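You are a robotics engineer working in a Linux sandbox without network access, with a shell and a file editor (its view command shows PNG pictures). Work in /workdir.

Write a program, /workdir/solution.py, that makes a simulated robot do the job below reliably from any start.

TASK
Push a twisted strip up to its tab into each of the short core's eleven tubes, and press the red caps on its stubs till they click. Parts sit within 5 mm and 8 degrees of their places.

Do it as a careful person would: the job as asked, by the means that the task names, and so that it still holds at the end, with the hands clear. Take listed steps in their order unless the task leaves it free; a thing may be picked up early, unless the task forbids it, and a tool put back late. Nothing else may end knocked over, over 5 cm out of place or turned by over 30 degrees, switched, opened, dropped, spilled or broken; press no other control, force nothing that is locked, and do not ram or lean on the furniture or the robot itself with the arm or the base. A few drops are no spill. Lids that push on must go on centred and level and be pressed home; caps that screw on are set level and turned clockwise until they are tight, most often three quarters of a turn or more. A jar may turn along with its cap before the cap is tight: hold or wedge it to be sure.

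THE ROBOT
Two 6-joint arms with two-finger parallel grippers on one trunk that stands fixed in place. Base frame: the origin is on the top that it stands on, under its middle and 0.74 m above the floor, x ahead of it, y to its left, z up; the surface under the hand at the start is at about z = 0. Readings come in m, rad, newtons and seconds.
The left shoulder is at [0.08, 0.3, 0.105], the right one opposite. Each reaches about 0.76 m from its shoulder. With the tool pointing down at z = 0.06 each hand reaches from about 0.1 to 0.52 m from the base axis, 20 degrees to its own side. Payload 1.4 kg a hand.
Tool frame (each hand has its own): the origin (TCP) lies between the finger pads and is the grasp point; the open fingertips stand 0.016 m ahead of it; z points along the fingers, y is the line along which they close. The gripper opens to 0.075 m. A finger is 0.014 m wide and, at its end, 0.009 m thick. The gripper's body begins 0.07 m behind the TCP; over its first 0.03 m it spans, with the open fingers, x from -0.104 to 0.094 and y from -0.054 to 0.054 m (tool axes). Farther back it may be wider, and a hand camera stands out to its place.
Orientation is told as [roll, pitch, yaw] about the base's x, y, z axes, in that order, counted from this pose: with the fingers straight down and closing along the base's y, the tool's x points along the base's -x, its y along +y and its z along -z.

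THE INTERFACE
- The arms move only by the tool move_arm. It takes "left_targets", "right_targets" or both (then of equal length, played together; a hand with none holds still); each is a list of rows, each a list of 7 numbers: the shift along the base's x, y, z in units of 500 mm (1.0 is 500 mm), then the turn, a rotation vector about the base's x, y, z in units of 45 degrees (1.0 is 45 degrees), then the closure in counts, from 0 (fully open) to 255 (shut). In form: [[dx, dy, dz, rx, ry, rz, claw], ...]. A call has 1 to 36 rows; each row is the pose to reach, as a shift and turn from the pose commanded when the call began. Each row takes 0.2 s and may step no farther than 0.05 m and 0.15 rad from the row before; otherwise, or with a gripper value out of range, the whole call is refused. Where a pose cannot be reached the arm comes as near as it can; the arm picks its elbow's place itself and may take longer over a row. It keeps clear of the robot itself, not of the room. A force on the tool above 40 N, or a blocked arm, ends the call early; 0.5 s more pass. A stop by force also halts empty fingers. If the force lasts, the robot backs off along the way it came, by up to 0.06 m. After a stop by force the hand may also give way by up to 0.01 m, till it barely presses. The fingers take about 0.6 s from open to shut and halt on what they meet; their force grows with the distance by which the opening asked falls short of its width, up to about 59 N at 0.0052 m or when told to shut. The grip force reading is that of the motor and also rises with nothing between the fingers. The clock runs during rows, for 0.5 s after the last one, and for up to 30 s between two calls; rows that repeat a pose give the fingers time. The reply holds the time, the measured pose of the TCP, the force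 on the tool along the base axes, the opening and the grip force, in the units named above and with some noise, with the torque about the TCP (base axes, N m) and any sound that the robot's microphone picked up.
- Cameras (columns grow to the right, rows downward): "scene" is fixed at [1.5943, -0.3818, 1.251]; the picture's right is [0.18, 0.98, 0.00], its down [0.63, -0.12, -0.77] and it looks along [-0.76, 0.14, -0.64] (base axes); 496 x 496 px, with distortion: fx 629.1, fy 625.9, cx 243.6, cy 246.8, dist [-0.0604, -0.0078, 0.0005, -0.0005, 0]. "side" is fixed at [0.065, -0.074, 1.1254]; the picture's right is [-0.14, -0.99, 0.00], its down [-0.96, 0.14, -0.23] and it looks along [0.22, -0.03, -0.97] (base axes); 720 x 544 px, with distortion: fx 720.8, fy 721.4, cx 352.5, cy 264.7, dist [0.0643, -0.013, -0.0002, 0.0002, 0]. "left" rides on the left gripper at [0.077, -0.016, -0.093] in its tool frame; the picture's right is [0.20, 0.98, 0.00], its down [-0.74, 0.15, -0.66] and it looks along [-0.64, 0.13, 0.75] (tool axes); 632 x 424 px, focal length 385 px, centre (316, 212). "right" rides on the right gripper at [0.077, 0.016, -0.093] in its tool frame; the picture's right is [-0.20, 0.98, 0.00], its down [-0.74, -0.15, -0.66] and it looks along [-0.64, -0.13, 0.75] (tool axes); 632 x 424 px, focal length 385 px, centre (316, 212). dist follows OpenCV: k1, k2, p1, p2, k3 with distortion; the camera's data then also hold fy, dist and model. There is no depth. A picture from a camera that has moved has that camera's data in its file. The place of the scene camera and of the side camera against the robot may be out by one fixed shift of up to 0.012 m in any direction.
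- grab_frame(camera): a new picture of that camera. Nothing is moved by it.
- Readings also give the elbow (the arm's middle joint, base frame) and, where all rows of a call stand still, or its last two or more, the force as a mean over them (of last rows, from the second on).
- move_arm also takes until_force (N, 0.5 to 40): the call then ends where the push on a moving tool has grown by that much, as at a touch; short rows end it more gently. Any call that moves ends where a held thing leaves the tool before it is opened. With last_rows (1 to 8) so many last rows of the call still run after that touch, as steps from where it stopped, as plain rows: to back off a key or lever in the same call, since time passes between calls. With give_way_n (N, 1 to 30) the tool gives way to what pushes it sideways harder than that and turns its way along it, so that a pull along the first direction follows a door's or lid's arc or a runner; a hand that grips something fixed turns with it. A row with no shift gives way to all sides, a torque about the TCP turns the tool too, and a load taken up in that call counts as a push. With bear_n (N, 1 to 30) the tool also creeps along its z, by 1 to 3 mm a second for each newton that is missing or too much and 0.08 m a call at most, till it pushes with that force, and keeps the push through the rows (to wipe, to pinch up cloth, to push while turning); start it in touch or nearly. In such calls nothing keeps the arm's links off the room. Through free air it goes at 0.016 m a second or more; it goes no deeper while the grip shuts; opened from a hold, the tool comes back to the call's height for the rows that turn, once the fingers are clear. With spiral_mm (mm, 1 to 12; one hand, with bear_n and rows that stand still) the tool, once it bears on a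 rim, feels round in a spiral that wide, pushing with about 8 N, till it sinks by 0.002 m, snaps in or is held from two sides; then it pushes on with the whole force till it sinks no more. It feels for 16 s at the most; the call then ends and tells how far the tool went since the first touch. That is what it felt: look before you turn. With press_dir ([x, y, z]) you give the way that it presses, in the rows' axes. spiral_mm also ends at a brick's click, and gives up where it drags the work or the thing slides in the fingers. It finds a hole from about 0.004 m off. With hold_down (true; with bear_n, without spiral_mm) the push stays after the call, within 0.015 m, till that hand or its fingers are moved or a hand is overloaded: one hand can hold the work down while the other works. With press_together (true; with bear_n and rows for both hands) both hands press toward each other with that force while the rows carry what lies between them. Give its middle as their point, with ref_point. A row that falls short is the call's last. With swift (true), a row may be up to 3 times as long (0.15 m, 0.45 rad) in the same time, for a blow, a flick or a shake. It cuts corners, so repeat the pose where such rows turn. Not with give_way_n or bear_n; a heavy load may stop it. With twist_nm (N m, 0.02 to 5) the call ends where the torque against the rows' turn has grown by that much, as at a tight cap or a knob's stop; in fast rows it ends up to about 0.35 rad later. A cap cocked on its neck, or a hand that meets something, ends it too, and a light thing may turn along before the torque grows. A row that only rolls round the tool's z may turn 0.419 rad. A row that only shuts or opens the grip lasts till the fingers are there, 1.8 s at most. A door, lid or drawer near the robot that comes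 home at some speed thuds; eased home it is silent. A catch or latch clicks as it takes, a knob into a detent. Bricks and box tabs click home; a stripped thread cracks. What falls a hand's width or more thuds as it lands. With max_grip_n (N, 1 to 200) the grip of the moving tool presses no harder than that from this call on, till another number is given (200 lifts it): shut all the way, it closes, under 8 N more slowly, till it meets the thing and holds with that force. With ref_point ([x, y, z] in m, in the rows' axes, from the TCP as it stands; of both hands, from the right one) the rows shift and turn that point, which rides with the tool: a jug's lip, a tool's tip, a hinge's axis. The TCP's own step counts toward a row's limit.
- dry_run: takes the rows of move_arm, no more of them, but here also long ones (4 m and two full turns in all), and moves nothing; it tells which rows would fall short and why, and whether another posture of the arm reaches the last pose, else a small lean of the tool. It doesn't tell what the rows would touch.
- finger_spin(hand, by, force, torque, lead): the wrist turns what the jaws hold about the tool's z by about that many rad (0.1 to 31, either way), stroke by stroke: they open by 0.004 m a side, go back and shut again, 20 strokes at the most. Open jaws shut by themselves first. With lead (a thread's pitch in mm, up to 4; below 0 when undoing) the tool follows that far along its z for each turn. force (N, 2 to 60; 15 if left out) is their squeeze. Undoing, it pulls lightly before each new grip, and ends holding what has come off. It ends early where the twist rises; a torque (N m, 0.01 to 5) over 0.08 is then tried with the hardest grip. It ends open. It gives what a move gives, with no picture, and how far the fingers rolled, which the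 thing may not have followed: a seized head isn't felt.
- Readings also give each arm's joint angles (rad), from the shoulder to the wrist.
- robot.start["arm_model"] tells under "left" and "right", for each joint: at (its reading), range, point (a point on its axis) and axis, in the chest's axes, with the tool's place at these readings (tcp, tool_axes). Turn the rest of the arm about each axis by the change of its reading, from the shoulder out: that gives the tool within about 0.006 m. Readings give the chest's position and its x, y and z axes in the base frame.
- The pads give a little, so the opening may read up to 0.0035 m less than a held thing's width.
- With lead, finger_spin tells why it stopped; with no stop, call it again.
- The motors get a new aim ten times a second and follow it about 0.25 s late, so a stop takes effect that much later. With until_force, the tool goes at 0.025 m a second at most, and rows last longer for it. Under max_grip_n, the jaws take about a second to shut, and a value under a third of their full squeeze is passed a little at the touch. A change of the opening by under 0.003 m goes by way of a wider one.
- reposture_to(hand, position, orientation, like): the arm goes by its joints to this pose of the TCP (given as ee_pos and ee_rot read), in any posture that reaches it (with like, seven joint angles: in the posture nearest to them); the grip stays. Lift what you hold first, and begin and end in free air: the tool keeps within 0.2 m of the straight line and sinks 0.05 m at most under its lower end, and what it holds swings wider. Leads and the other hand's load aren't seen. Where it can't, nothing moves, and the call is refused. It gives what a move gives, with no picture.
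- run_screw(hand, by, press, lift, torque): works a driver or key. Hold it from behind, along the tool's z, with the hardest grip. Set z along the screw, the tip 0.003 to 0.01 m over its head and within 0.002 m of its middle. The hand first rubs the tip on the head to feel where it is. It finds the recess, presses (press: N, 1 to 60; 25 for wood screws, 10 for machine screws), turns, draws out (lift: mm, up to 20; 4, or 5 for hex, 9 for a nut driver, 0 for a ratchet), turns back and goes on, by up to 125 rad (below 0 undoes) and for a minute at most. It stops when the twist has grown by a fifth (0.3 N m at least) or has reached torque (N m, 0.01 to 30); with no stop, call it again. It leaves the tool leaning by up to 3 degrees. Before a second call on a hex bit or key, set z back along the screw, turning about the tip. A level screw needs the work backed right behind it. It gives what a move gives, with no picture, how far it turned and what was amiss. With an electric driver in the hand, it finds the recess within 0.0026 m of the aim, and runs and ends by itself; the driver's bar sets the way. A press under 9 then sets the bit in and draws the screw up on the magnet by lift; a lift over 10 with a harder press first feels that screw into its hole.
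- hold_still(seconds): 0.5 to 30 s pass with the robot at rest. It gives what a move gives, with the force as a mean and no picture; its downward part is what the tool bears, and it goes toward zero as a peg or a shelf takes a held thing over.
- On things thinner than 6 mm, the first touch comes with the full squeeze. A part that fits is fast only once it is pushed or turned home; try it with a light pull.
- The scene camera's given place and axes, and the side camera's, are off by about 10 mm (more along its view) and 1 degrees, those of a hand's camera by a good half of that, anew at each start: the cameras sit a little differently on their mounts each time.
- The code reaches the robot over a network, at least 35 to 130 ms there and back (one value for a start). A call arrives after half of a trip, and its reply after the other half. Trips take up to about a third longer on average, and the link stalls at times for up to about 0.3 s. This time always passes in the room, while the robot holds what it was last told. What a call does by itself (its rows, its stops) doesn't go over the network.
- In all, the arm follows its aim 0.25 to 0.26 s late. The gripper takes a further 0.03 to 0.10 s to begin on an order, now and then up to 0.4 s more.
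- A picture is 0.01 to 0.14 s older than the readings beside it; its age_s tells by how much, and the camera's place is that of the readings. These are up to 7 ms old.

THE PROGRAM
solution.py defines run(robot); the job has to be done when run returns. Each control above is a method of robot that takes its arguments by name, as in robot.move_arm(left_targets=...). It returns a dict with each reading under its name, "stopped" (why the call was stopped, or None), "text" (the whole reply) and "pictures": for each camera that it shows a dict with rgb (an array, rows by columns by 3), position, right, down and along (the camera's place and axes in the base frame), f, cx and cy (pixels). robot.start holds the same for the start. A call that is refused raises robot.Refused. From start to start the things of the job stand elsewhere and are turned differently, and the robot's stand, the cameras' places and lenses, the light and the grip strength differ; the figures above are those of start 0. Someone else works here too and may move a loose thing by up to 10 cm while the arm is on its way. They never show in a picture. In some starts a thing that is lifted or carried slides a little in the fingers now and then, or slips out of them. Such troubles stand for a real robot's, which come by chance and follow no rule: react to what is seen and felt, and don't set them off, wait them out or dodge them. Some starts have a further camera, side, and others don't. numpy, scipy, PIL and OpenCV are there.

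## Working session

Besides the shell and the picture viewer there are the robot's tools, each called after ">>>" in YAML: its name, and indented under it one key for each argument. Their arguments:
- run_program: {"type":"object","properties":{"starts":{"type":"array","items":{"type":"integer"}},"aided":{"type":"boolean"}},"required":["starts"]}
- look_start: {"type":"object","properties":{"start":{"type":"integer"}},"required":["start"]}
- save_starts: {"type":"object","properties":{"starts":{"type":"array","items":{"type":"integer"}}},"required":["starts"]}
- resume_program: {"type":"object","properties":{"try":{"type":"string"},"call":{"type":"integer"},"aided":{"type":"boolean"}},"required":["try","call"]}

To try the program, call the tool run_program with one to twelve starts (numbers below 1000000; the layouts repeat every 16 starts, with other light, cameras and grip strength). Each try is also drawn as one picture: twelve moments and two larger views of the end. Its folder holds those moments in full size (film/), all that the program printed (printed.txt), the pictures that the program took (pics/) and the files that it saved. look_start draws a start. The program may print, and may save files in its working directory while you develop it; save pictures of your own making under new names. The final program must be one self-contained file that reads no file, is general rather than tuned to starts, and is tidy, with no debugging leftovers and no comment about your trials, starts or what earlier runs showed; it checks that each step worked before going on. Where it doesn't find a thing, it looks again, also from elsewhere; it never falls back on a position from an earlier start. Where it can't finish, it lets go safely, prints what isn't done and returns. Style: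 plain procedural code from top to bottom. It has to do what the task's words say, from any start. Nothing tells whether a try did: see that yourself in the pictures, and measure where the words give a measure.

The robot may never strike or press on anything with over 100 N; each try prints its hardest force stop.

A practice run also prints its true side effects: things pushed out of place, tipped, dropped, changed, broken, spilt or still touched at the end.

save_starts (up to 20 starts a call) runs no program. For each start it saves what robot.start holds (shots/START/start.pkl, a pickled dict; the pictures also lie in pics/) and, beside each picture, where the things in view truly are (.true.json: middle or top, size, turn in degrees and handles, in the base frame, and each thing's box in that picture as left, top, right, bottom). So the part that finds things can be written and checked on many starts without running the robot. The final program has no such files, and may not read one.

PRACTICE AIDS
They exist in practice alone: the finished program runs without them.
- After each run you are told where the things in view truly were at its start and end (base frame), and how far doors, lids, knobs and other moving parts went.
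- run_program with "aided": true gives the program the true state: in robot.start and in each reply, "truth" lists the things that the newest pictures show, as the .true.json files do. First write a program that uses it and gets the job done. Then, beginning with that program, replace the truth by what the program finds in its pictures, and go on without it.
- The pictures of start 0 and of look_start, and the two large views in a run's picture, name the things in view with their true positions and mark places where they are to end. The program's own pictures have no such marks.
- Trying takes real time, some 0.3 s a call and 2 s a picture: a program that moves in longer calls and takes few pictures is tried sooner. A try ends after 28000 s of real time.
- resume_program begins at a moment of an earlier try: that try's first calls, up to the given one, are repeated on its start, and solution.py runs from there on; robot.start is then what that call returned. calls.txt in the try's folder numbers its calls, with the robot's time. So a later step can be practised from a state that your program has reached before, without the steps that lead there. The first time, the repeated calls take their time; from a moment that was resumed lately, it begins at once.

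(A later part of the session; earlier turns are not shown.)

```bash
cd /workdir; ls -R runs | head -70; cut -c1-400 runs/002_start0/printed.txt | head -50; cat runs/002_start0/calls.txt | cut -c1-200 | head -8
```

```text
runs:
002_start0

runs/002_start0:
calls.txt
film
film.png
log.pkl
pics
printed.txt
solution.py

runs/002_start0/film:
00_0s.png
01_0s.png
02_6s.png
03_6s.png
04_6s.png
05_12s.png
06_12s.png
07_19s.png
08_19s.png
09_19s.png
10_19s.png
11_19s.png

runs/002_start0/pics:
000_left.json
000_left.png
000_right.json
000_right.png
000_scene.json
000_scene.png
000_side.json
000_side.png
002_left.json
002_left.png
004_right.json
004_right.png
006_right.json
006_right.png
009_right.json
009_right.png
010_side.json
010_side.png
012_right.json
012_right.png
014_right.json
014_right.png
016_right.json
016_right.png
019_right.json
019_right.png
021_right.json
021_right.png
023_left.json
023_left.png
025_left.json
025_left.png
028_left.json
028_left.png
3.13.15 (main, Aug  5 2026, 12:25:43) [GCC 15.3.0] /workdir/runs/002_start0 ['Refused', 'start']
dict_keys(['stopped', 'text', 'time_s', 'left_ee_pos', 'left_ee_rot', 'left_wrist_force', 'left_moment', 'left_opening', 'left_grip_force', 'left_joint angles', 'left_elbow', 'right_ee_pos', 'right_ee_rot', 'right_wrist_force', 'right_moment', 'right_opening', 'right_grip_force', 'right_joint angles', 'right_elbow', 'chest position', 'chest axes', 'truth', 'pictures', 'arm_model'])
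[{'name': 'tabbed strip', 'centre': [0.434, 0.103, 0.024], 'size': [0.142, 0.018, 0.024], 'yaw': 20.0, 'tilt': 31, 'foot_top_z': [-0.01, 0.057]}, {'name': 'tabbed strip', 'centre': [0.198, 0.213, 0.009], 'size': [0.142, 0.018, 0.024], 'yaw': 90.0, 'tilt': 132, 'foot_top_z': [-0.006, 0.024]}, {'name': 'tabbed strip', 'centre': [0.321, 0.34, 0.009], 'size': [0.142, 0.018, 0.024], 'yaw': 169.0, 'tilt
left [0.33 0.3  0.2 ] [0, 0, 0] -> [0.3583, 0.2987, 0.1683] [-0.3  0.1  0.2] [0.1, 0.3, -0.3] 0.0751 None 1.2 real 0.97 []
time_s: 1.2
left_ee_pos: [0.3583, 0.2987, 0.1683]
left_ee_rot: [-0.005, 0.002, 0.004]
left_wrist_force: [0.1, 0.3, -0.3]
left_moment: [-0.02, -0.05, -0.04]
left_opening: 0.0751
left_grip_force: 0.0
left_joint angles: [0.002, 0.29, 0.0, 1.319, 1.534, 1.566, 0.005]
left_elbow: [0.1581, 0.3013, 0.3587]
left hand out of reach, approached as far as the arm can: row 3 (row 3: joint 4 at its end (1 is at the shoulder); short by 0.018 m and 0.0 rad)
right_ee_pos: [0.3983, -0.2979, 0.1309]
right_ee_rot: [0.003, -0.002, -0.002]
right_wrist_force: [0.3, 0.0, 0.7]
right_moment: [0.02, 0.0, 0.02]
right_opening: 0.0752
right_grip_force: 0.0
right_joint angles: [0.003, 0.435, 0.0, 1.271, 1.435, 1.567, 0.005]
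right_elbow: [0.1909, -0.2997, 0.3429]
left joints allow a turn about the tool's z of: [2.094, -2.094]
chest position: [-0.0002, -0.0001, 0.105]
chest axes: [[1.0, 0.0, 0.0], [0.0, 1.0, 0.0], [0.0, 0.0, 1.0]]
dict_keys(['stopped', 'text', 'time_s', 'left_ee_pos', 'left_ee_rot', 'left_wrist_force', 'left_moment', 'left_opening', 'left_grip_force', 'left_joint angles', 'left_elbow', 'left hand out of reach, approached as far as the arm can', 'right_ee_pos', 'right_ee_rot', 'right_wrist_force', 'right_moment', 'right_opening', 'right_grip_force', 'right_joint angles', 'right_elbow', "left joints allow a t
pic left 1.47 ['stopped', 'text', 'taken', 'truth', 'pictures']
taken [{'name': 'tabbed strip', 'centre': [0.434, 0.103, 0.024], 'size': [0.142, 0.018, 0.024], 'yaw': 20.0, 'tilt': 31, 'foot_top_z': [-0.01, 0.057]}, {'name': 'tabbed strip', 'centre': [0.198, 0.213, 0.009], 'size': [0.142, 0.018, 0.024], 'yaw': 90.0, 'tilt': 132, 'foot_top_z': [-0.006, 0.024]}, {'name': 'tabbed strip', 'centre': [0.321, 0.34, 0.009], 'size': [0.142, 0.018, 0.024], 'yaw': 169.0,
right [ 0.3 -0.2  0.2] [0, 0, 0] -> [0.3363, -0.2302, 0.1731] [ 0.4 -0.1  0.1] [0.7, 0.7, 0.2] 0.0752 None 3.0 real 1.34 []
pic right 1.32 ['stopped', 'text', 'taken', 'truth', 'pictures']
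right [ 0.27 -0.09  0.12] [0, 0, 0] -> [0.3018, -0.1209, 0.0951] [0.6 0.2 0.1] [-1.7, -0.7, 0.2] 0.0752 None 4.8 real 1.17 []
pic right 1.21 ['stopped', 'text', 'taken', 'truth', 'pictures']
right [ 0.27 -0.09  0.06] [0, 0, 0] -> [0.3015, -0.1204, 0.0361] [ 0.4 -0.3  0. ] [0.6, 0.5, -0.2] 0.0 None 6.0 real 0.87 []
pic right 1.52 ['stopped', 'text', 'taken', 'truth', 'pictures']
pic side 1.54 ['stopped', 'text', 'taken', 'truth', 'pictures']
right [ 0.33 -0.09  0.06] [0, -25, 0] -> [0.3169, -0.125, 0.0291] [  0.8 -13.8   1.5] [-13.9, 5.0, 5.8] 0.0 None 7.7 real 1.41 []
pic right 1.22 ['stopped', 'text', 'taken', 'truth', 'pictures']
right [ 0.33 -0.2   0.06] [0, -25, 0] -> [0.3165, -0.2118, 0.0281] [  7.1 -13.3   0.7] [-11.9, 8.8, 1.0] 0.0 None 9.3 real 1.46 []
pic right 1.33 ['stopped', 'text', 'taken', 'truth', 'pictures']
right [ 0.33 -0.2   0.15] [0, 0, 0] -> [0.3611, -0.2327, 0.1267] [ 0.3 -0.3  0. ] [-1.6, 0.1, -1.1] 0.0744 None 10.9 real 1.21 []
pic right 1.36 ['stopped', 'text', 'taken', 'truth', 'pictures']
right [ 0.4  -0.2   0.12] [0, 0, 0] -> [0.4317, -0.2302, 0.093] [ 0.2 -0.4 -0.1] [-1.6, -0.4, -0.4] 0.0744 None 12.2 real 0.8 []
pic right 1.34 ['stopped', 'text', 'taken', 'truth', 'pictures']
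right [ 0.33 -0.38  0.1 ] [0, 0, 0] -> [0.4165, -0.2707, 0.0801] [19.4 -4.  -6.9] [1.9, 2.9, 0.2] 0.0747 stopped in row 6 (right hand): the force on the tool passed its limit at 45 N (the readings are from after the stop); the commanded pose is now the measured one 14.1 real 1.44 []
pic right 1.47 ['stopped', 'text', 'taken', 'truth', 'pictures']
left [0.25 0.25 0.15] [0, 30, 0] -> [0.356, 0.2975, 0.1657] [-0.2  0.6  0.1] [0.7, -0.1, 0.2] 0.0751 None 15.1 real 0.88 []
pic left 1.37 ['stopped', 'text', 'taken', 'truth', 'pictures']
left [0.2  0.21 0.06] [0, 0, 0] -> [0.302, 0.2566, 0.0743] [ -0.6 -29.2   0. ] [0.9, -0.3, 0.6] 0.0751 None 16.9 real 1.44 []
pic left 1.71 ['stopped', 'text', 'taken', 'truth', 'pictures']
left [0.25 0.25 0.3 ] [0, 30, 0] -> [0.3358, 0.2817, 0.2213] [ -0.1 -11.3   0.2] [-1.5, -0.2, -1.8] 0.0751 None 18.9 real 1.76 []
1 1.2 s move_arm
2 1.4 s grab_frame
3 3.0 s move_arm
4 3.2 s grab_frame
5 4.8 s move_arm
6 4.9 s grab_frame
7 6.0 s move_arm
8 6.1 s grab_frame
```

```bash
cd /workdir; cat > mont.py <<'EOF'
import cv2, numpy as np, sys
def mont(ims, cols=2, scale=1.0, out='v/m.png', labels=None):
    ims=[cv2.imread(i) if isinstance(i,str) else i for i in ims]
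    if scale!=1: ims=[cv2.resize(i,None,fx=scale,fy=scale,interpolation=cv2.INTER_CUBIC if scale>1 else cv2.INTER_AREA) for i in ims]
    H=max(i.shape[0] for i in ims); W=max(i.shape[1] for i in ims)
    ims=[np.pad(i,((0,H-i.shape[0]+2),(0,W-i.shape[1]+2),(0,0))) for i in ims]
    if labels:
        for i,l in zip(ims,labels): cv2.putText(i,str(l),(4,16),0,0.5,(0,255,255),1,cv2.LINE_AA)
    while len(ims)%cols: ims.append(np.zeros_like(ims[0]))
    cv2.imwrite(out,np.vstack([np.hstack(ims[k:k+cols]) for k in range(0,len(ims),cols)]))
if __name__=='__main__':
    import os
    mont(sys.argv[3:],int(sys.argv[1]),float(sys.argv[2]),labels=[os.path.basename(a)[:-4] for a in sys.argv[3:]])
EOF
P=runs/002_start0/pics; python3 mont.py 2 1 $P/004_right.png $P/006_right.png $P/009_right.png $P/012_right.png $P/014_right.png $P/019_right.png $P/025_left.png $P/028_left.png
```

```text
(no output)
```

View /workdir/v/m.png

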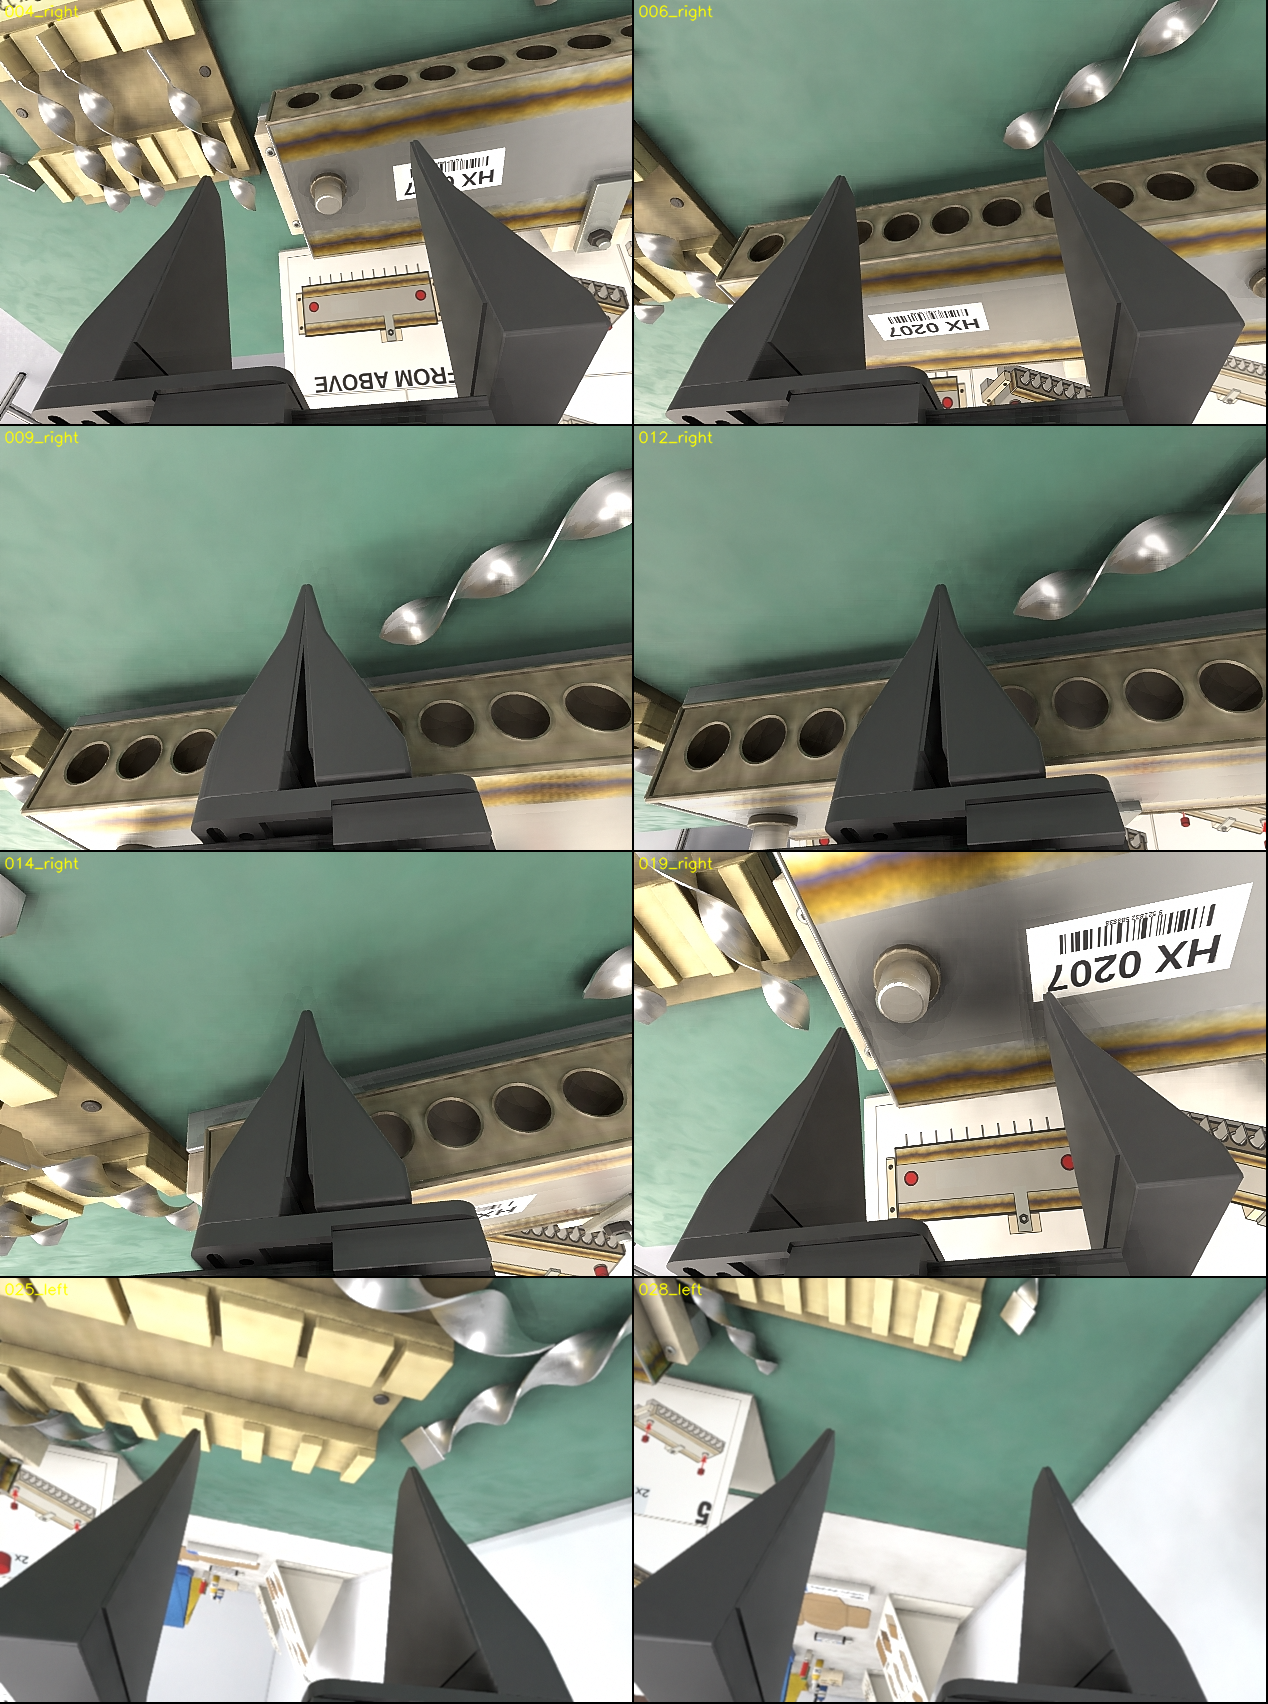

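View /workdir/runs/002_start0/film.png

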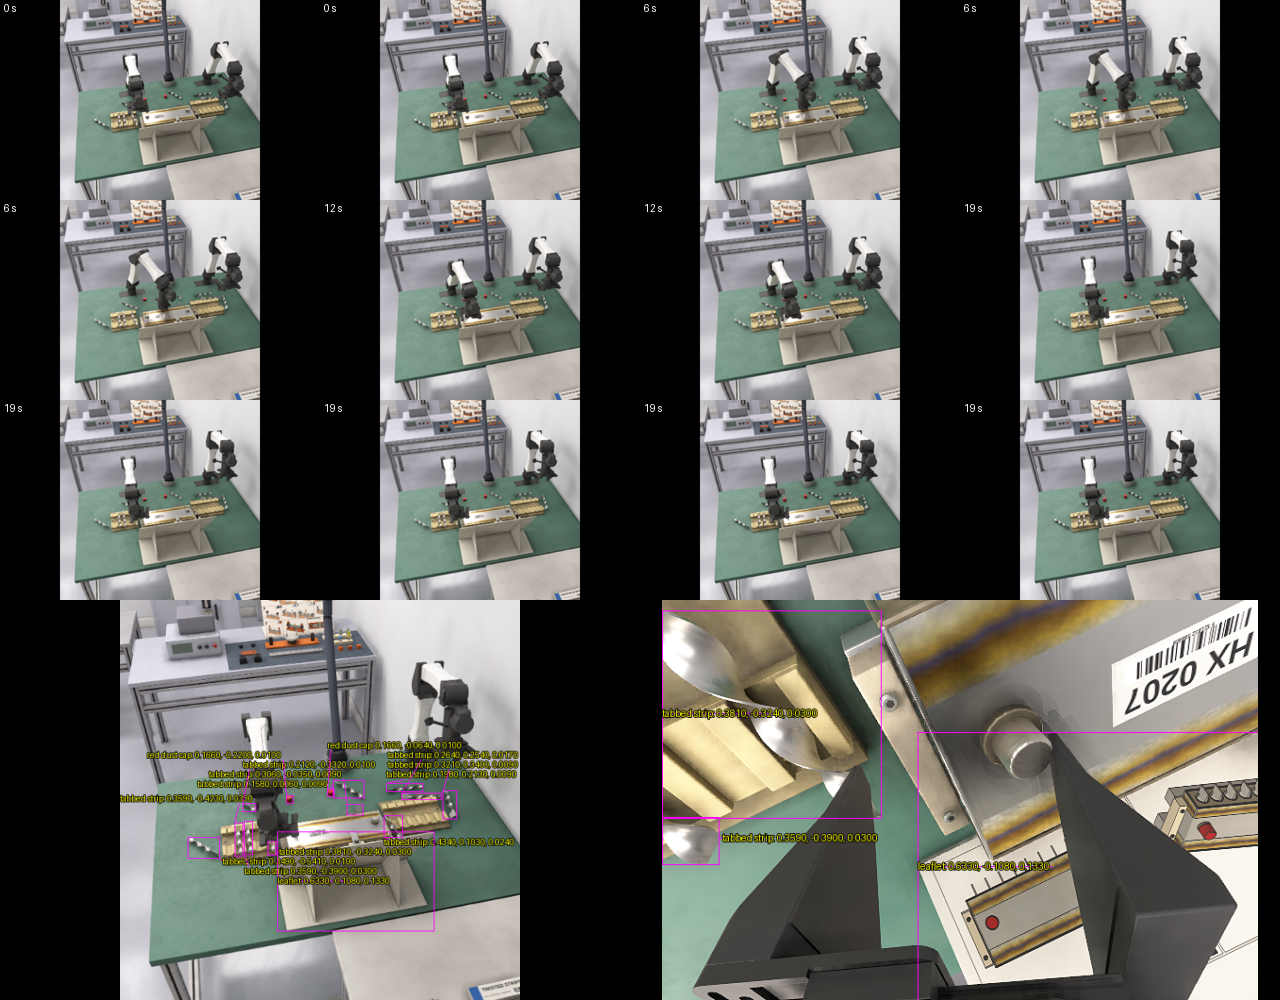

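```bash
mkdir -p /workdir/dev; cd /workdir/dev; cat > kin0.py <<'EOF'
import numpy as np, time, pickle, os, sys
import cv2
from scipy.spatial.transform import Rotation as Rot
HANDS=('left','right')
SIDE={'left':1.0,'right':-1.0}
DOWN=np.diag([-1.0,1.0,-1.0])
def rot(v): return cv2.Rodrigues(np.asarray(v,float))[0]
def rotvec(R): return Rot.from_matrix(R).as_rotvec()
def pose(R,p):
    T=np.eye(4); T[:3,:3]=R; T[:3,3]=p; return T
def rpy(p,deg): return pose(Rot.from_euler('xyz',deg,degrees=True).as_matrix()@DOWN,p)
def read_pose(r,h): return pose(Rot.from_euler('xyz',r[h+'_ee_rot']).as_matrix()@DOWN,r[h+'_ee_pos'])
L1,L2,BEND,L3,L4,OFF=0.264,0.2522,0.2402,0.074,0.166,0.0443
LO=np.array([-2.58,-1.535,0.035,-1.535,-1.535,-2.059]); HI=np.array([2.58,2.059,3.054,1.535,1.535,2.059])
def fk(h,q):
    Z=rot([0,0,q[0]]); a=q[1]; b=q[1]+q[2]-BEND; c=q[1]+q[2]+q[3]
    r=0.02+L1*np.sin(a)+L2*np.sin(b)+L3*np.sin(c); z=0.105+L1*np.cos(a)+L2*np.cos(b)+L3*np.cos(c)
    W=np.array([0.06,0.3*SIDE[h],0])+Z@[r,0,z]
    R=Z@rot([0,c,0])@rot([q[4],0,0])@rot([0,0,q[5]])
    return pose(R,W+R@[OFF,0,L4])
def ik(h,T):
    R=T[:3,:3]; W=T[:3,3]-R@[OFF,0,L4]-[0.06,0.3*SIDE[h],0.105]
    q0=np.arctan2(W[1],W[0]); M=rot([0,0,-q0])@R
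    c=np.arctan2(M[0,2],M[2,2])%(2*np.pi); q4=-np.arcsin(np.clip(M[1,2],-1,1)); q5=np.arctan2(M[1,0],M[1,1])
    r=np.hypot(W[0],W[1])-0.02-L3*np.sin(c); z=W[2]-L3*np.cos(c)
    k=(r*r+z*z-L1*L1-L2*L2)/(2*L1*L2)
    if abs(k)>0.995: return None
    e=np.arccos(k); a=np.arctan2(r,z)-np.arctan2(L2*np.sin(e),L1+L2*np.cos(e))
    q=np.array([q0,a,e+BEND,c-a-e-BEND,q4,q5])
    return q if np.all(q>LO+0.02) and np.all(q<HI-0.02) else None
def read_q(r,h):
    j=r[h+'_joint angles']; s=SIDE[h]
    return np.array([-s*j[0],j[1],j[3],j[4],-s*(j[5]-np.pi/2),-s*j[6]])
S={}
LOG=[]
def init(robot):
    S['robot']=robot; S['r']=robot.start
    S['cmd']={h:read_pose(robot.start,h) for h in HANDS}; S['claw']={h:0 for h in HANDS}
def play(h,Ts,claw=None,**k):
    if claw is not None: S['claw'][h]=claw
    C=S['cmd'][h]
    rows=[list((T[:3,3]-C[:3,3])/0.5)+list(rotvec(T[:3,:3]@C[:3,:3].T)/(np.pi/4))+[S['claw'][h]] for T in Ts]
    t=time.time()
    r=S['robot'].move_arm(**{h+'_targets':rows},**k); S['r']=r
    short=[l for l in r['text'].split('\n') if 'reach' in l]
    S['cmd'][h]=Ts[-1] if not(r['stopped'] or short) else read_pose(r,h)
    if r['stopped'] or short: print('  STOP',r['stopped'],short)
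    LOG.append(dict(kind='move',h=h,Ts=Ts,r={a:b for a,b in r.items() if a!='pictures'},k=k,real=time.time()-t))
    return r
def line(h,T,claw=None,step=0.03,hold=0,**k):
    C=S['cmd'][h]; d=T[:3,3]-C[:3,3]; v=rotvec(T[:3,:3]@C[:3,:3].T)
    n=int(max(1,np.ceil(np.linalg.norm(d)/step),np.ceil(np.linalg.norm(v)/0.12)))
    Ts=[pose(rot(v*i/n)@C[:3,:3],C[:3,3]+d*i/n) for i in range(1,n+1)]
    return play(h,Ts+[T]*hold,claw,**k)
def joint(h,T,claw=None,hold=0,**k):
    a=ik(h,S['cmd'][h]); b=ik(h,T)
    if a is None: a=read_q(S['r'],h)
    for n in range(1,36):
        Ts=[S['cmd'][h]]+[fk(h,a+(b-a)*i/n) for i in range(1,n+1)]
        if all(np.linalg.norm(A[:3,3]-B[:3,3])<0.04 and np.linalg.norm(rotvec(A[:3,:3]@B[:3,:3].T))<0.13 for A,B in zip(Ts,Ts[1:])): break
    return play(h,Ts[1:]+[Ts[-1]]*hold,claw,**k)
def pic(c,tag=''):
    r=S['robot'].grab_frame(camera=c); p=dict(r['pictures'][c])
    LOG.append(dict(kind='pic',c=c,tag=tag,p=p,r={a:b for a,b in S['r'].items() if a not in('pictures',)},truth=r.get('truth')))
    return p
def save(): pickle.dump(LOG,open('log.pkl','wb'))
def look_pose(h,eye,at,pref=0.0):
    """tool poses whose camera looks from eye to at; choose the roll that is reachable"""
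    s=SIDE[h]
    Rc=np.array([[0.2*s,0.98,0],[-0.74,0.15*s,-0.66],[-0.64,0.13*s,0.75]]).T
    u,_,vt=np.linalg.svd(Rc); Rc=u@vt
    pc=np.array([0.077,-0.016*s,-0.093])
    z=np.array(at,float)-eye; z/=np.linalg.norm(z); x=np.cross([0,0,1.0],z); x/=np.linalg.norm(x); y=np.cross(z,x)
    out=[]
    for a in sorted(np.arange(-90,91,10),key=lambda a:abs(a-pref)):
        R=np.c_[x,y,z]@rot([0,0,np.radians(a)])@rot([-0.25,0,0])@Rc.T
        T=pose(R,np.array(eye)-R@pc)
        if ik(h,T) is not None: return T
    return None
EOF
cat > t1.py <<'EOF'
from kin0 import *
d=pickle.load(open('../shots/0/start.pkl','rb'))
np.set_printoptions(precision=4,suppress=True)
for h in HANDS:
    q=read_q(d,h); print(q, ik(h,read_pose(d,h))); print(fk(h,q)-read_pose(d,h))
for eye,at in [([0.2,-0.1,0.25],[0.38,-0.1,0.03]),([0.15,-0.3,0.25],[0.38,-0.1,0.03]),([0.25,0.1,0.2],[0.38,-0.1,0.03]),([0.2,-0.3,0.33],[0.3,-0.4,0.03]),([0.15,-0.2,0.3],[0.2,0,0.0])]:
    T=look_pose('right',eye,at); print(None if T is None else (T[:3,3],Rot.from_matrix(T[:3,:3]@DOWN).as_euler('xyz',degrees=True),ik('right',T)))
EOF
python3 t1.py
```

```text
[-0.003   0.435   1.269   1.442   0.0048 -0.005 ] [-0.0029  0.435   1.268   1.4406  0.005  -0.0069]
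[[ 0.      0.002  -0.0024 -0.0006]
 [ 0.002   0.      0.0002  0.0001]
 [ 0.0024  0.0002  0.     -0.0002]
 [ 0.      0.      0.      0.    ]]
[ 0.003   0.435   1.271   1.435  -0.0038  0.005 ] [ 0.0037  0.4353  1.27    1.4343 -0.003   0.0057]
[[-0.      0.     -0.0014 -0.0004]
 [-0.     -0.      0.0008 -0.0001]
 [ 0.0014  0.0008  0.     -0.0001]
 [ 0.      0.      0.      0.    ]]
(array([ 0.2969, -0.1003,  0.1762]), array([ -2.5276, -12.2565,  11.7738]), array([0.7084, 0.1599, 1.4311, 1.3836, 0.1413, 0.4958]))
(array([ 0.2352, -0.2263,  0.2036]), array([ -5.8952, -26.8058,  53.9182]), array([ 0.3752, -0.5199,  1.9087,  1.2984, -0.1544, -0.5055]))
None
(array([ 0.2155, -0.3555,  0.2227]), array([  31.7241,   18.3194, -112.1519]), array([-1.182 , -0.6381,  2.0497,  1.514 , -0.5976,  0.9338]))
(array([ 0.1577, -0.1118,  0.2163]), array([-16.8984,  -0.5022, 113.5622]), array([ 1.3979, -0.2233,  1.6863,  1.5055,  0.2402, -0.6037]))
```

```bash
cd /workdir/dev; cat > m1.py <<'EOF'
def run(robot):
    init(robot)
    lf=[t for t in robot.start['truth'] if t['name']=='leaflet'][0]['centre']
    cx,cy=lf[0]-0.26,lf[1]
    rng=np.random.default_rng(1)
    park={h:rpy([0.25,0.33*SIDE[h],0.17],[0,-10,0]) for h in HANDS}
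    for h in HANDS:
        joint(h,park[h],hold=1); pic(h,'open')
        for c in (128,255):
            line(h,park[h],c,hold=4); pic(h,'claw%d'%c)
        line(h,park[h],0,hold=4)
    for h in HANDS:
        n=0
        for _ in range(3000):
            eye=np.array([cx-rng.uniform(0.12,0.28),cy+rng.uniform(-0.28,0.28),rng.uniform(0.14,0.3)])
            T=look_pose(h,eye,[cx,cy+rng.uniform(-0.04,0.04),0.03],rng.uniform(-40,40))
            if T is None or T[2,3]<0.11 or T[0,3]>cx-0.03 or T[1,3]*SIDE[h]<-0.1 or np.hypot(*eye[:2])<0.14: continue
            a=ik(h,S['cmd'][h]); b=ik(h,T)
            if a is not None and min(fk(h,a+(b-a)*u)[2,3] for u in np.linspace(0,1,10))<0.105: continue
            r=joint(h,T,hold=1); pic(h,'core')
            n+=1
            if n>=16: break
        joint(h,park[h])
    save()
EOF
cat kin0.py m1.py > ../solution.py
```

```text
(no output)
```

>>> run_program:
  starts: [0,4,9]
  aided: true

```text
start 0: the program ran to its end; ended at 106 s after 80 calls; force stops 0; side effects: none; picture: runs/003_start0/film.png
truly, at the start (base frame, m): tabbed strip middle [0.434, 0.103, 0.024], turned 20.0 degrees; tabbed strip middle [0.198, 0.213, 0.009], turned 90.0 degrees; tabbed strip middle [0.321, 0.34, 0.009], turned 169.0 degrees; tabbed strip middle [0.306, -0.035, 0.009], turned -60.0 degrees; tabbed strip middle [0.158, 0.006, 0.009], turned 35.0 degrees; tabbed strip middle [0.264, 0.254, 0.017], turned 81.0 degrees; tabbed strip middle [0.381, -0.324, 0.03], turned 10.0 degrees; tabbed strip middle [0.349, -0.541, 0.01], turned -138.0 degrees; tabbed strip middle [0.359, -0.39, 0.03], turned 0.0 degrees; tabbed strip middle [0.359, -0.423, 0.03], turned 0.0 degrees; tabbed strip middle [0.212, -0.332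, 0.01], turned 53.0 degrees; red dust cap middle [0.166, -0.22, 0.01], turned 118.0 degrees; red dust cap middle [0.166, -0.064, 0.01], turned 99.0 degrees; leaflet middle [0.633, -0.108, 0.133], turned -90.0 degrees
truly, at the end (base frame, m): tabbed strip middle [0.434, 0.103, 0.024], turned 20.0 degrees; tabbed strip middle [0.198, 0.213, 0.009], turned 90.0 degrees; tabbed strip middle [0.321, 0.34, 0.009], turned 169.0 degrees; tabbed strip middle [0.306, -0.035, 0.009], turned -60.0 degrees; tabbed strip middle [0.158, 0.006, 0.009], turned 35.0 degrees; tabbed strip middle [0.264, 0.254, 0.017], turned 81.0 degrees; tabbed strip middle [0.381, -0.324, 0.03], turned 10.0 degrees; tabbed strip middle [0.349, -0.541, 0.01], turned -138.0 degrees; tabbed strip middle [0.359, -0.39, 0.03], turned 0.0 degrees; tabbed strip middle [0.359, -0.423, 0.03], turned 0.0 degrees; tabbed strip middle [0.212, -0.332, 0.01], turned 53.0 degrees; red dust cap middle [0.166, -0.22, 0.01], turned 118.0 degrees; red dust cap middle [0.166, -0.064, 0.01], turned 99.0 degrees; leaflet middle [0.633, -0.108, 0.133], turned -90.0 degrees

start 4: the program ran to its end; ended at 103 s after 80 calls; force stops 0; side effects: none; picture: runs/003_start4/film.png
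truly, at the start (base frame, m): tabbed strip middle [0.359, 0.377, 0.03], turned 0.0 degrees; tabbed strip middle [0.359, 0.344, 0.03], turned 0.0 degrees; tabbed strip middle [0.326, 0.483, 0.009], turned 49.0 degrees; tabbed strip middle [0.216, 0.361, 0.009], turned 91.0 degrees; tabbed strip middle [0.281, 0.038, 0.009], turned -15.0 degrees; tabbed strip middle [0.191, 0.169, 0.009], turned 61.0 degrees; tabbed strip middle [0.291, -0.174, 0.01], turned -178.0 degrees; tabbed strip middle [0.359, -0.257, 0.03], turned 0.0 degrees; tabbed strip middle [0.303, -0.083, 0.01], turned -129.0 degrees; tabbed strip middle [0.347, -0.412, 0.01], turned 6.0 degrees; tabbed strip middle [0.359, -0.356, 0.03], turned 0.0 degrees; red dust cap middle [0.33, 0.121, 0.01], turned -37.0 degrees; red dust cap middle [0.2, -0.138, 0.01], turned 11.0 degrees; leaflet middle [0.639, -0.005, 0.133], turned -90.0 degrees
truly, at the end (base frame, m): tabbed strip middle [0.359, 0.377, 0.03], turned 0.0 degrees; tabbed strip middle [0.359, 0.344, 0.03], turned 0.0 degrees; tabbed strip middle [0.326, 0.483, 0.009], turned 49.0 degrees; tabbed strip middle [0.216, 0.361, 0.009], turned 91.0 degrees; tabbed strip middle [0.281, 0.038, 0.009], turned -15.0 degrees; tabbed strip middle [0.191, 0.169, 0.009], turned 61.0 degrees; tabbed strip middle [0.291, -0.174, 0.01], turned -178.0 degrees; tabbed strip middle [0.359, -0.257, 0.03], turned 0.0 degrees; tabbed strip middle [0.303, -0.083, 0.01], turned -129.0 degrees; tabbed strip middle [0.347, -0.412, 0.01], turned 6.0 degrees; tabbed strip middle [0.359, -0.356, 0.03], turned 0.0 degrees; red dust cap middle [0.33, 0.121, 0.01], turned -37.0 degrees; red dust cap middle [0.2, -0.138, 0.01], turned 11.0 degrees

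start 9: the program ran to its end; ended at 104 s after 80 calls; force stops 0; side effects: none; picture: runs/003_start9/film.png
truly, at the start (base frame, m): tabbed strip middle [0.272, 0.293, 0.009], turned -48.0 degrees; tabbed strip middle [0.326, 0.54, 0.022], turned 22.0 degrees; tabbed strip middle [0.359, 0.461, 0.03], turned 0.0 degrees; tabbed strip middle [0.323, 0.129, 0.009], turned -55.0 degrees; tabbed strip middle [0.359, 0.395, 0.03], turned 0.0 degrees; tabbed strip middle [0.359, 0.362, 0.03], turned 0.0 degrees; tabbed strip middle [0.359, -0.074, 0.03], turned 0.0 degrees; tabbed strip middle [0.196, -0.028, 0.009], turned 174.0 degrees; tabbed strip middle [0.359, -0.14, 0.03], turned 0.0 degrees; tabbed strip middle [0.385, -0.264, 0.009], turned 12.0 degrees; tabbed strip middle [0.235, -0.263, 0.009], turned -79.0 degrees; red dust cap middle [0.174, 0.019, 0.01], turned -68.0 degrees; red dust cap middle [0.193, 0.104, 0.01], turned -6.0 degrees; leaflet middle [0.628, 0.129, 0.133], turned -91.0 degrees
truly, at the end (base frame, m): tabbed strip middle [0.272, 0.293, 0.009], turned -48.0 degrees; tabbed strip middle [0.326, 0.54, 0.022], turned 22.0 degrees; tabbed strip middle [0.359, 0.461, 0.03], turned 0.0 degrees; tabbed strip middle [0.323, 0.129, 0.009], turned -55.0 degrees; tabbed strip middle [0.359, 0.395, 0.03], turned 0.0 degrees; tabbed strip middle [0.359, 0.362, 0.03], turned 0.0 degrees; tabbed strip middle [0.359, -0.074, 0.03], turned 0.0 degrees; tabbed strip middle [0.196, -0.028, 0.009], turned 174.0 degrees; tabbed strip middle [0.359, -0.14, 0.03], turned 0.0 degrees; tabbed strip middle [0.385, -0.264, 0.009], turned 12.0 degrees; tabbed strip middle [0.235, -0.263, 0.009], turned -79.0 degrees; red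 dust cap middle [0.174, 0.019, 0.01], turned -68.0 degrees; red dust cap middle [0.193, 0.104, 0.01], turned -6.0 degrees; leaflet middle [0.628, 0.129, 0.133], turned -91.0 degrees
```

```bash
cd /workdir; ls runs
```

```text
002_start0
003_start0
003_start4
003_start9
```

```bash
cd /workdir; cat > dev/util.py <<'EOF'
import sys; sys.path.insert(0,'/workdir'); sys.path.insert(0,'/workdir/dev')
import pickle, cv2, numpy as np
from mont import mont
np.set_printoptions(precision=4,suppress=True,linewidth=170)
def load(run): return pickle.load(open(f'/workdir/runs/{run}/log.pkl','rb'))
def pics(L,tag=None,c=None): return [e for e in L if e['kind']=='pic' and (tag is None or e['tag']==tag) and (c is None or e['c']==c)]
def bgr(e): return np.ascontiguousarray(e['p']['rgb'][:,:,::-1])
EOF
python3 -c "
from dev.util import *
ims=[]
for r in ['003_start0','003_start4','003_start9']:
    P=pics(load(r),'core'); ims+=[bgr(P[i]) for i in (1,5,17,22)]
mont(ims,4,0.6)
"
```

```text
(no output)
```

View /workdir/v/m.png

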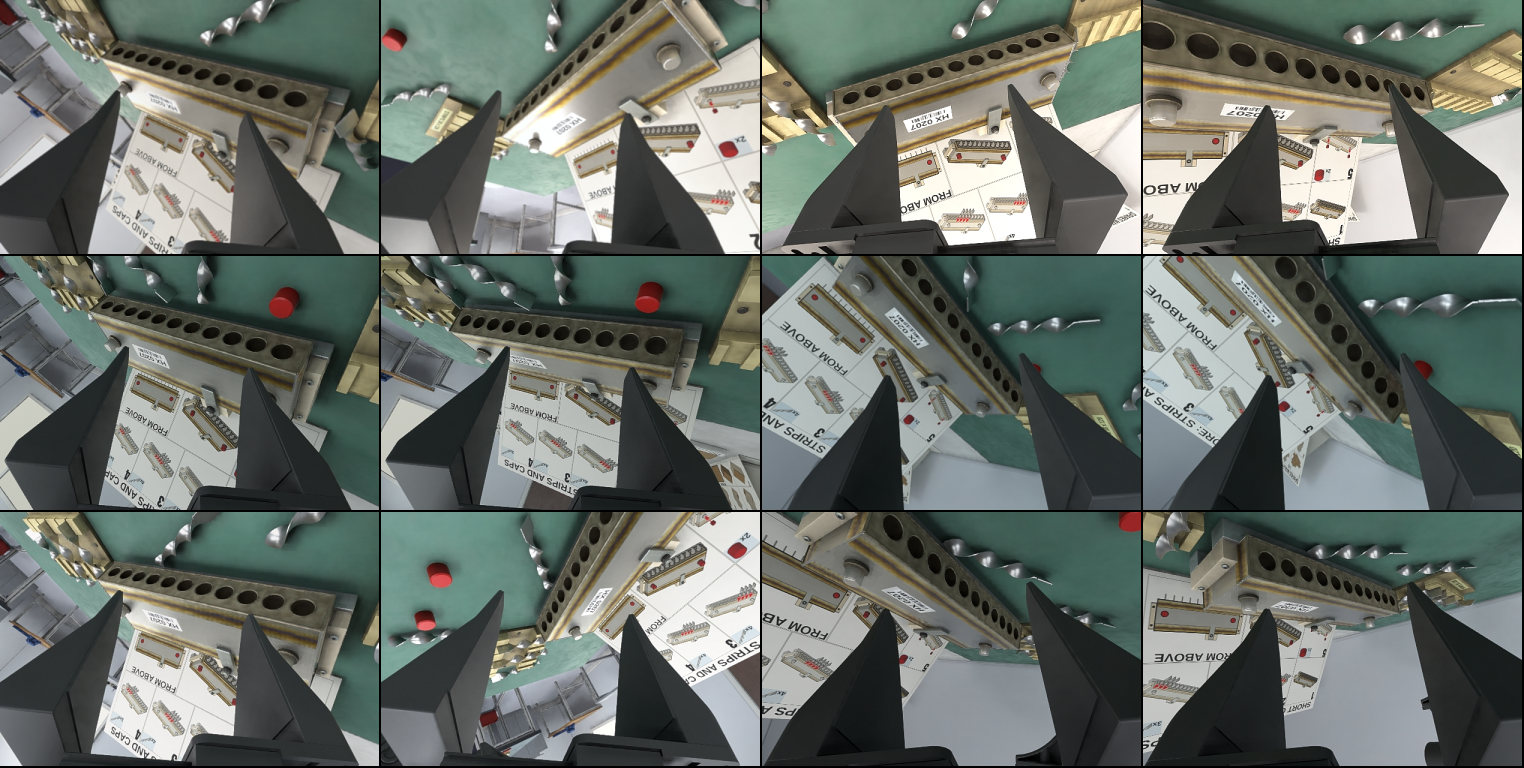

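```bash
cd /workdir; python3 -c "
from dev.util import *
P='runs/002_start0/pics/'
a=cv2.imread(P+'009_right.png'); b=cv2.imread(P+'019_right.png'); c=cv2.imread(P+'004_right.png')
z=lambda im,x,y,w,h,s: cv2.resize(im[y:y+h,x:x+w],None,fx=s,fy=s,interpolation=cv2.INTER_CUBIC)
mont([z(a,372,30,260,200,3),z(a,372,200,260,200,3),z(b,60,20,260,200,3),z(c,10,20,260,200,3)],2)
"
```

```text
(no output)
```

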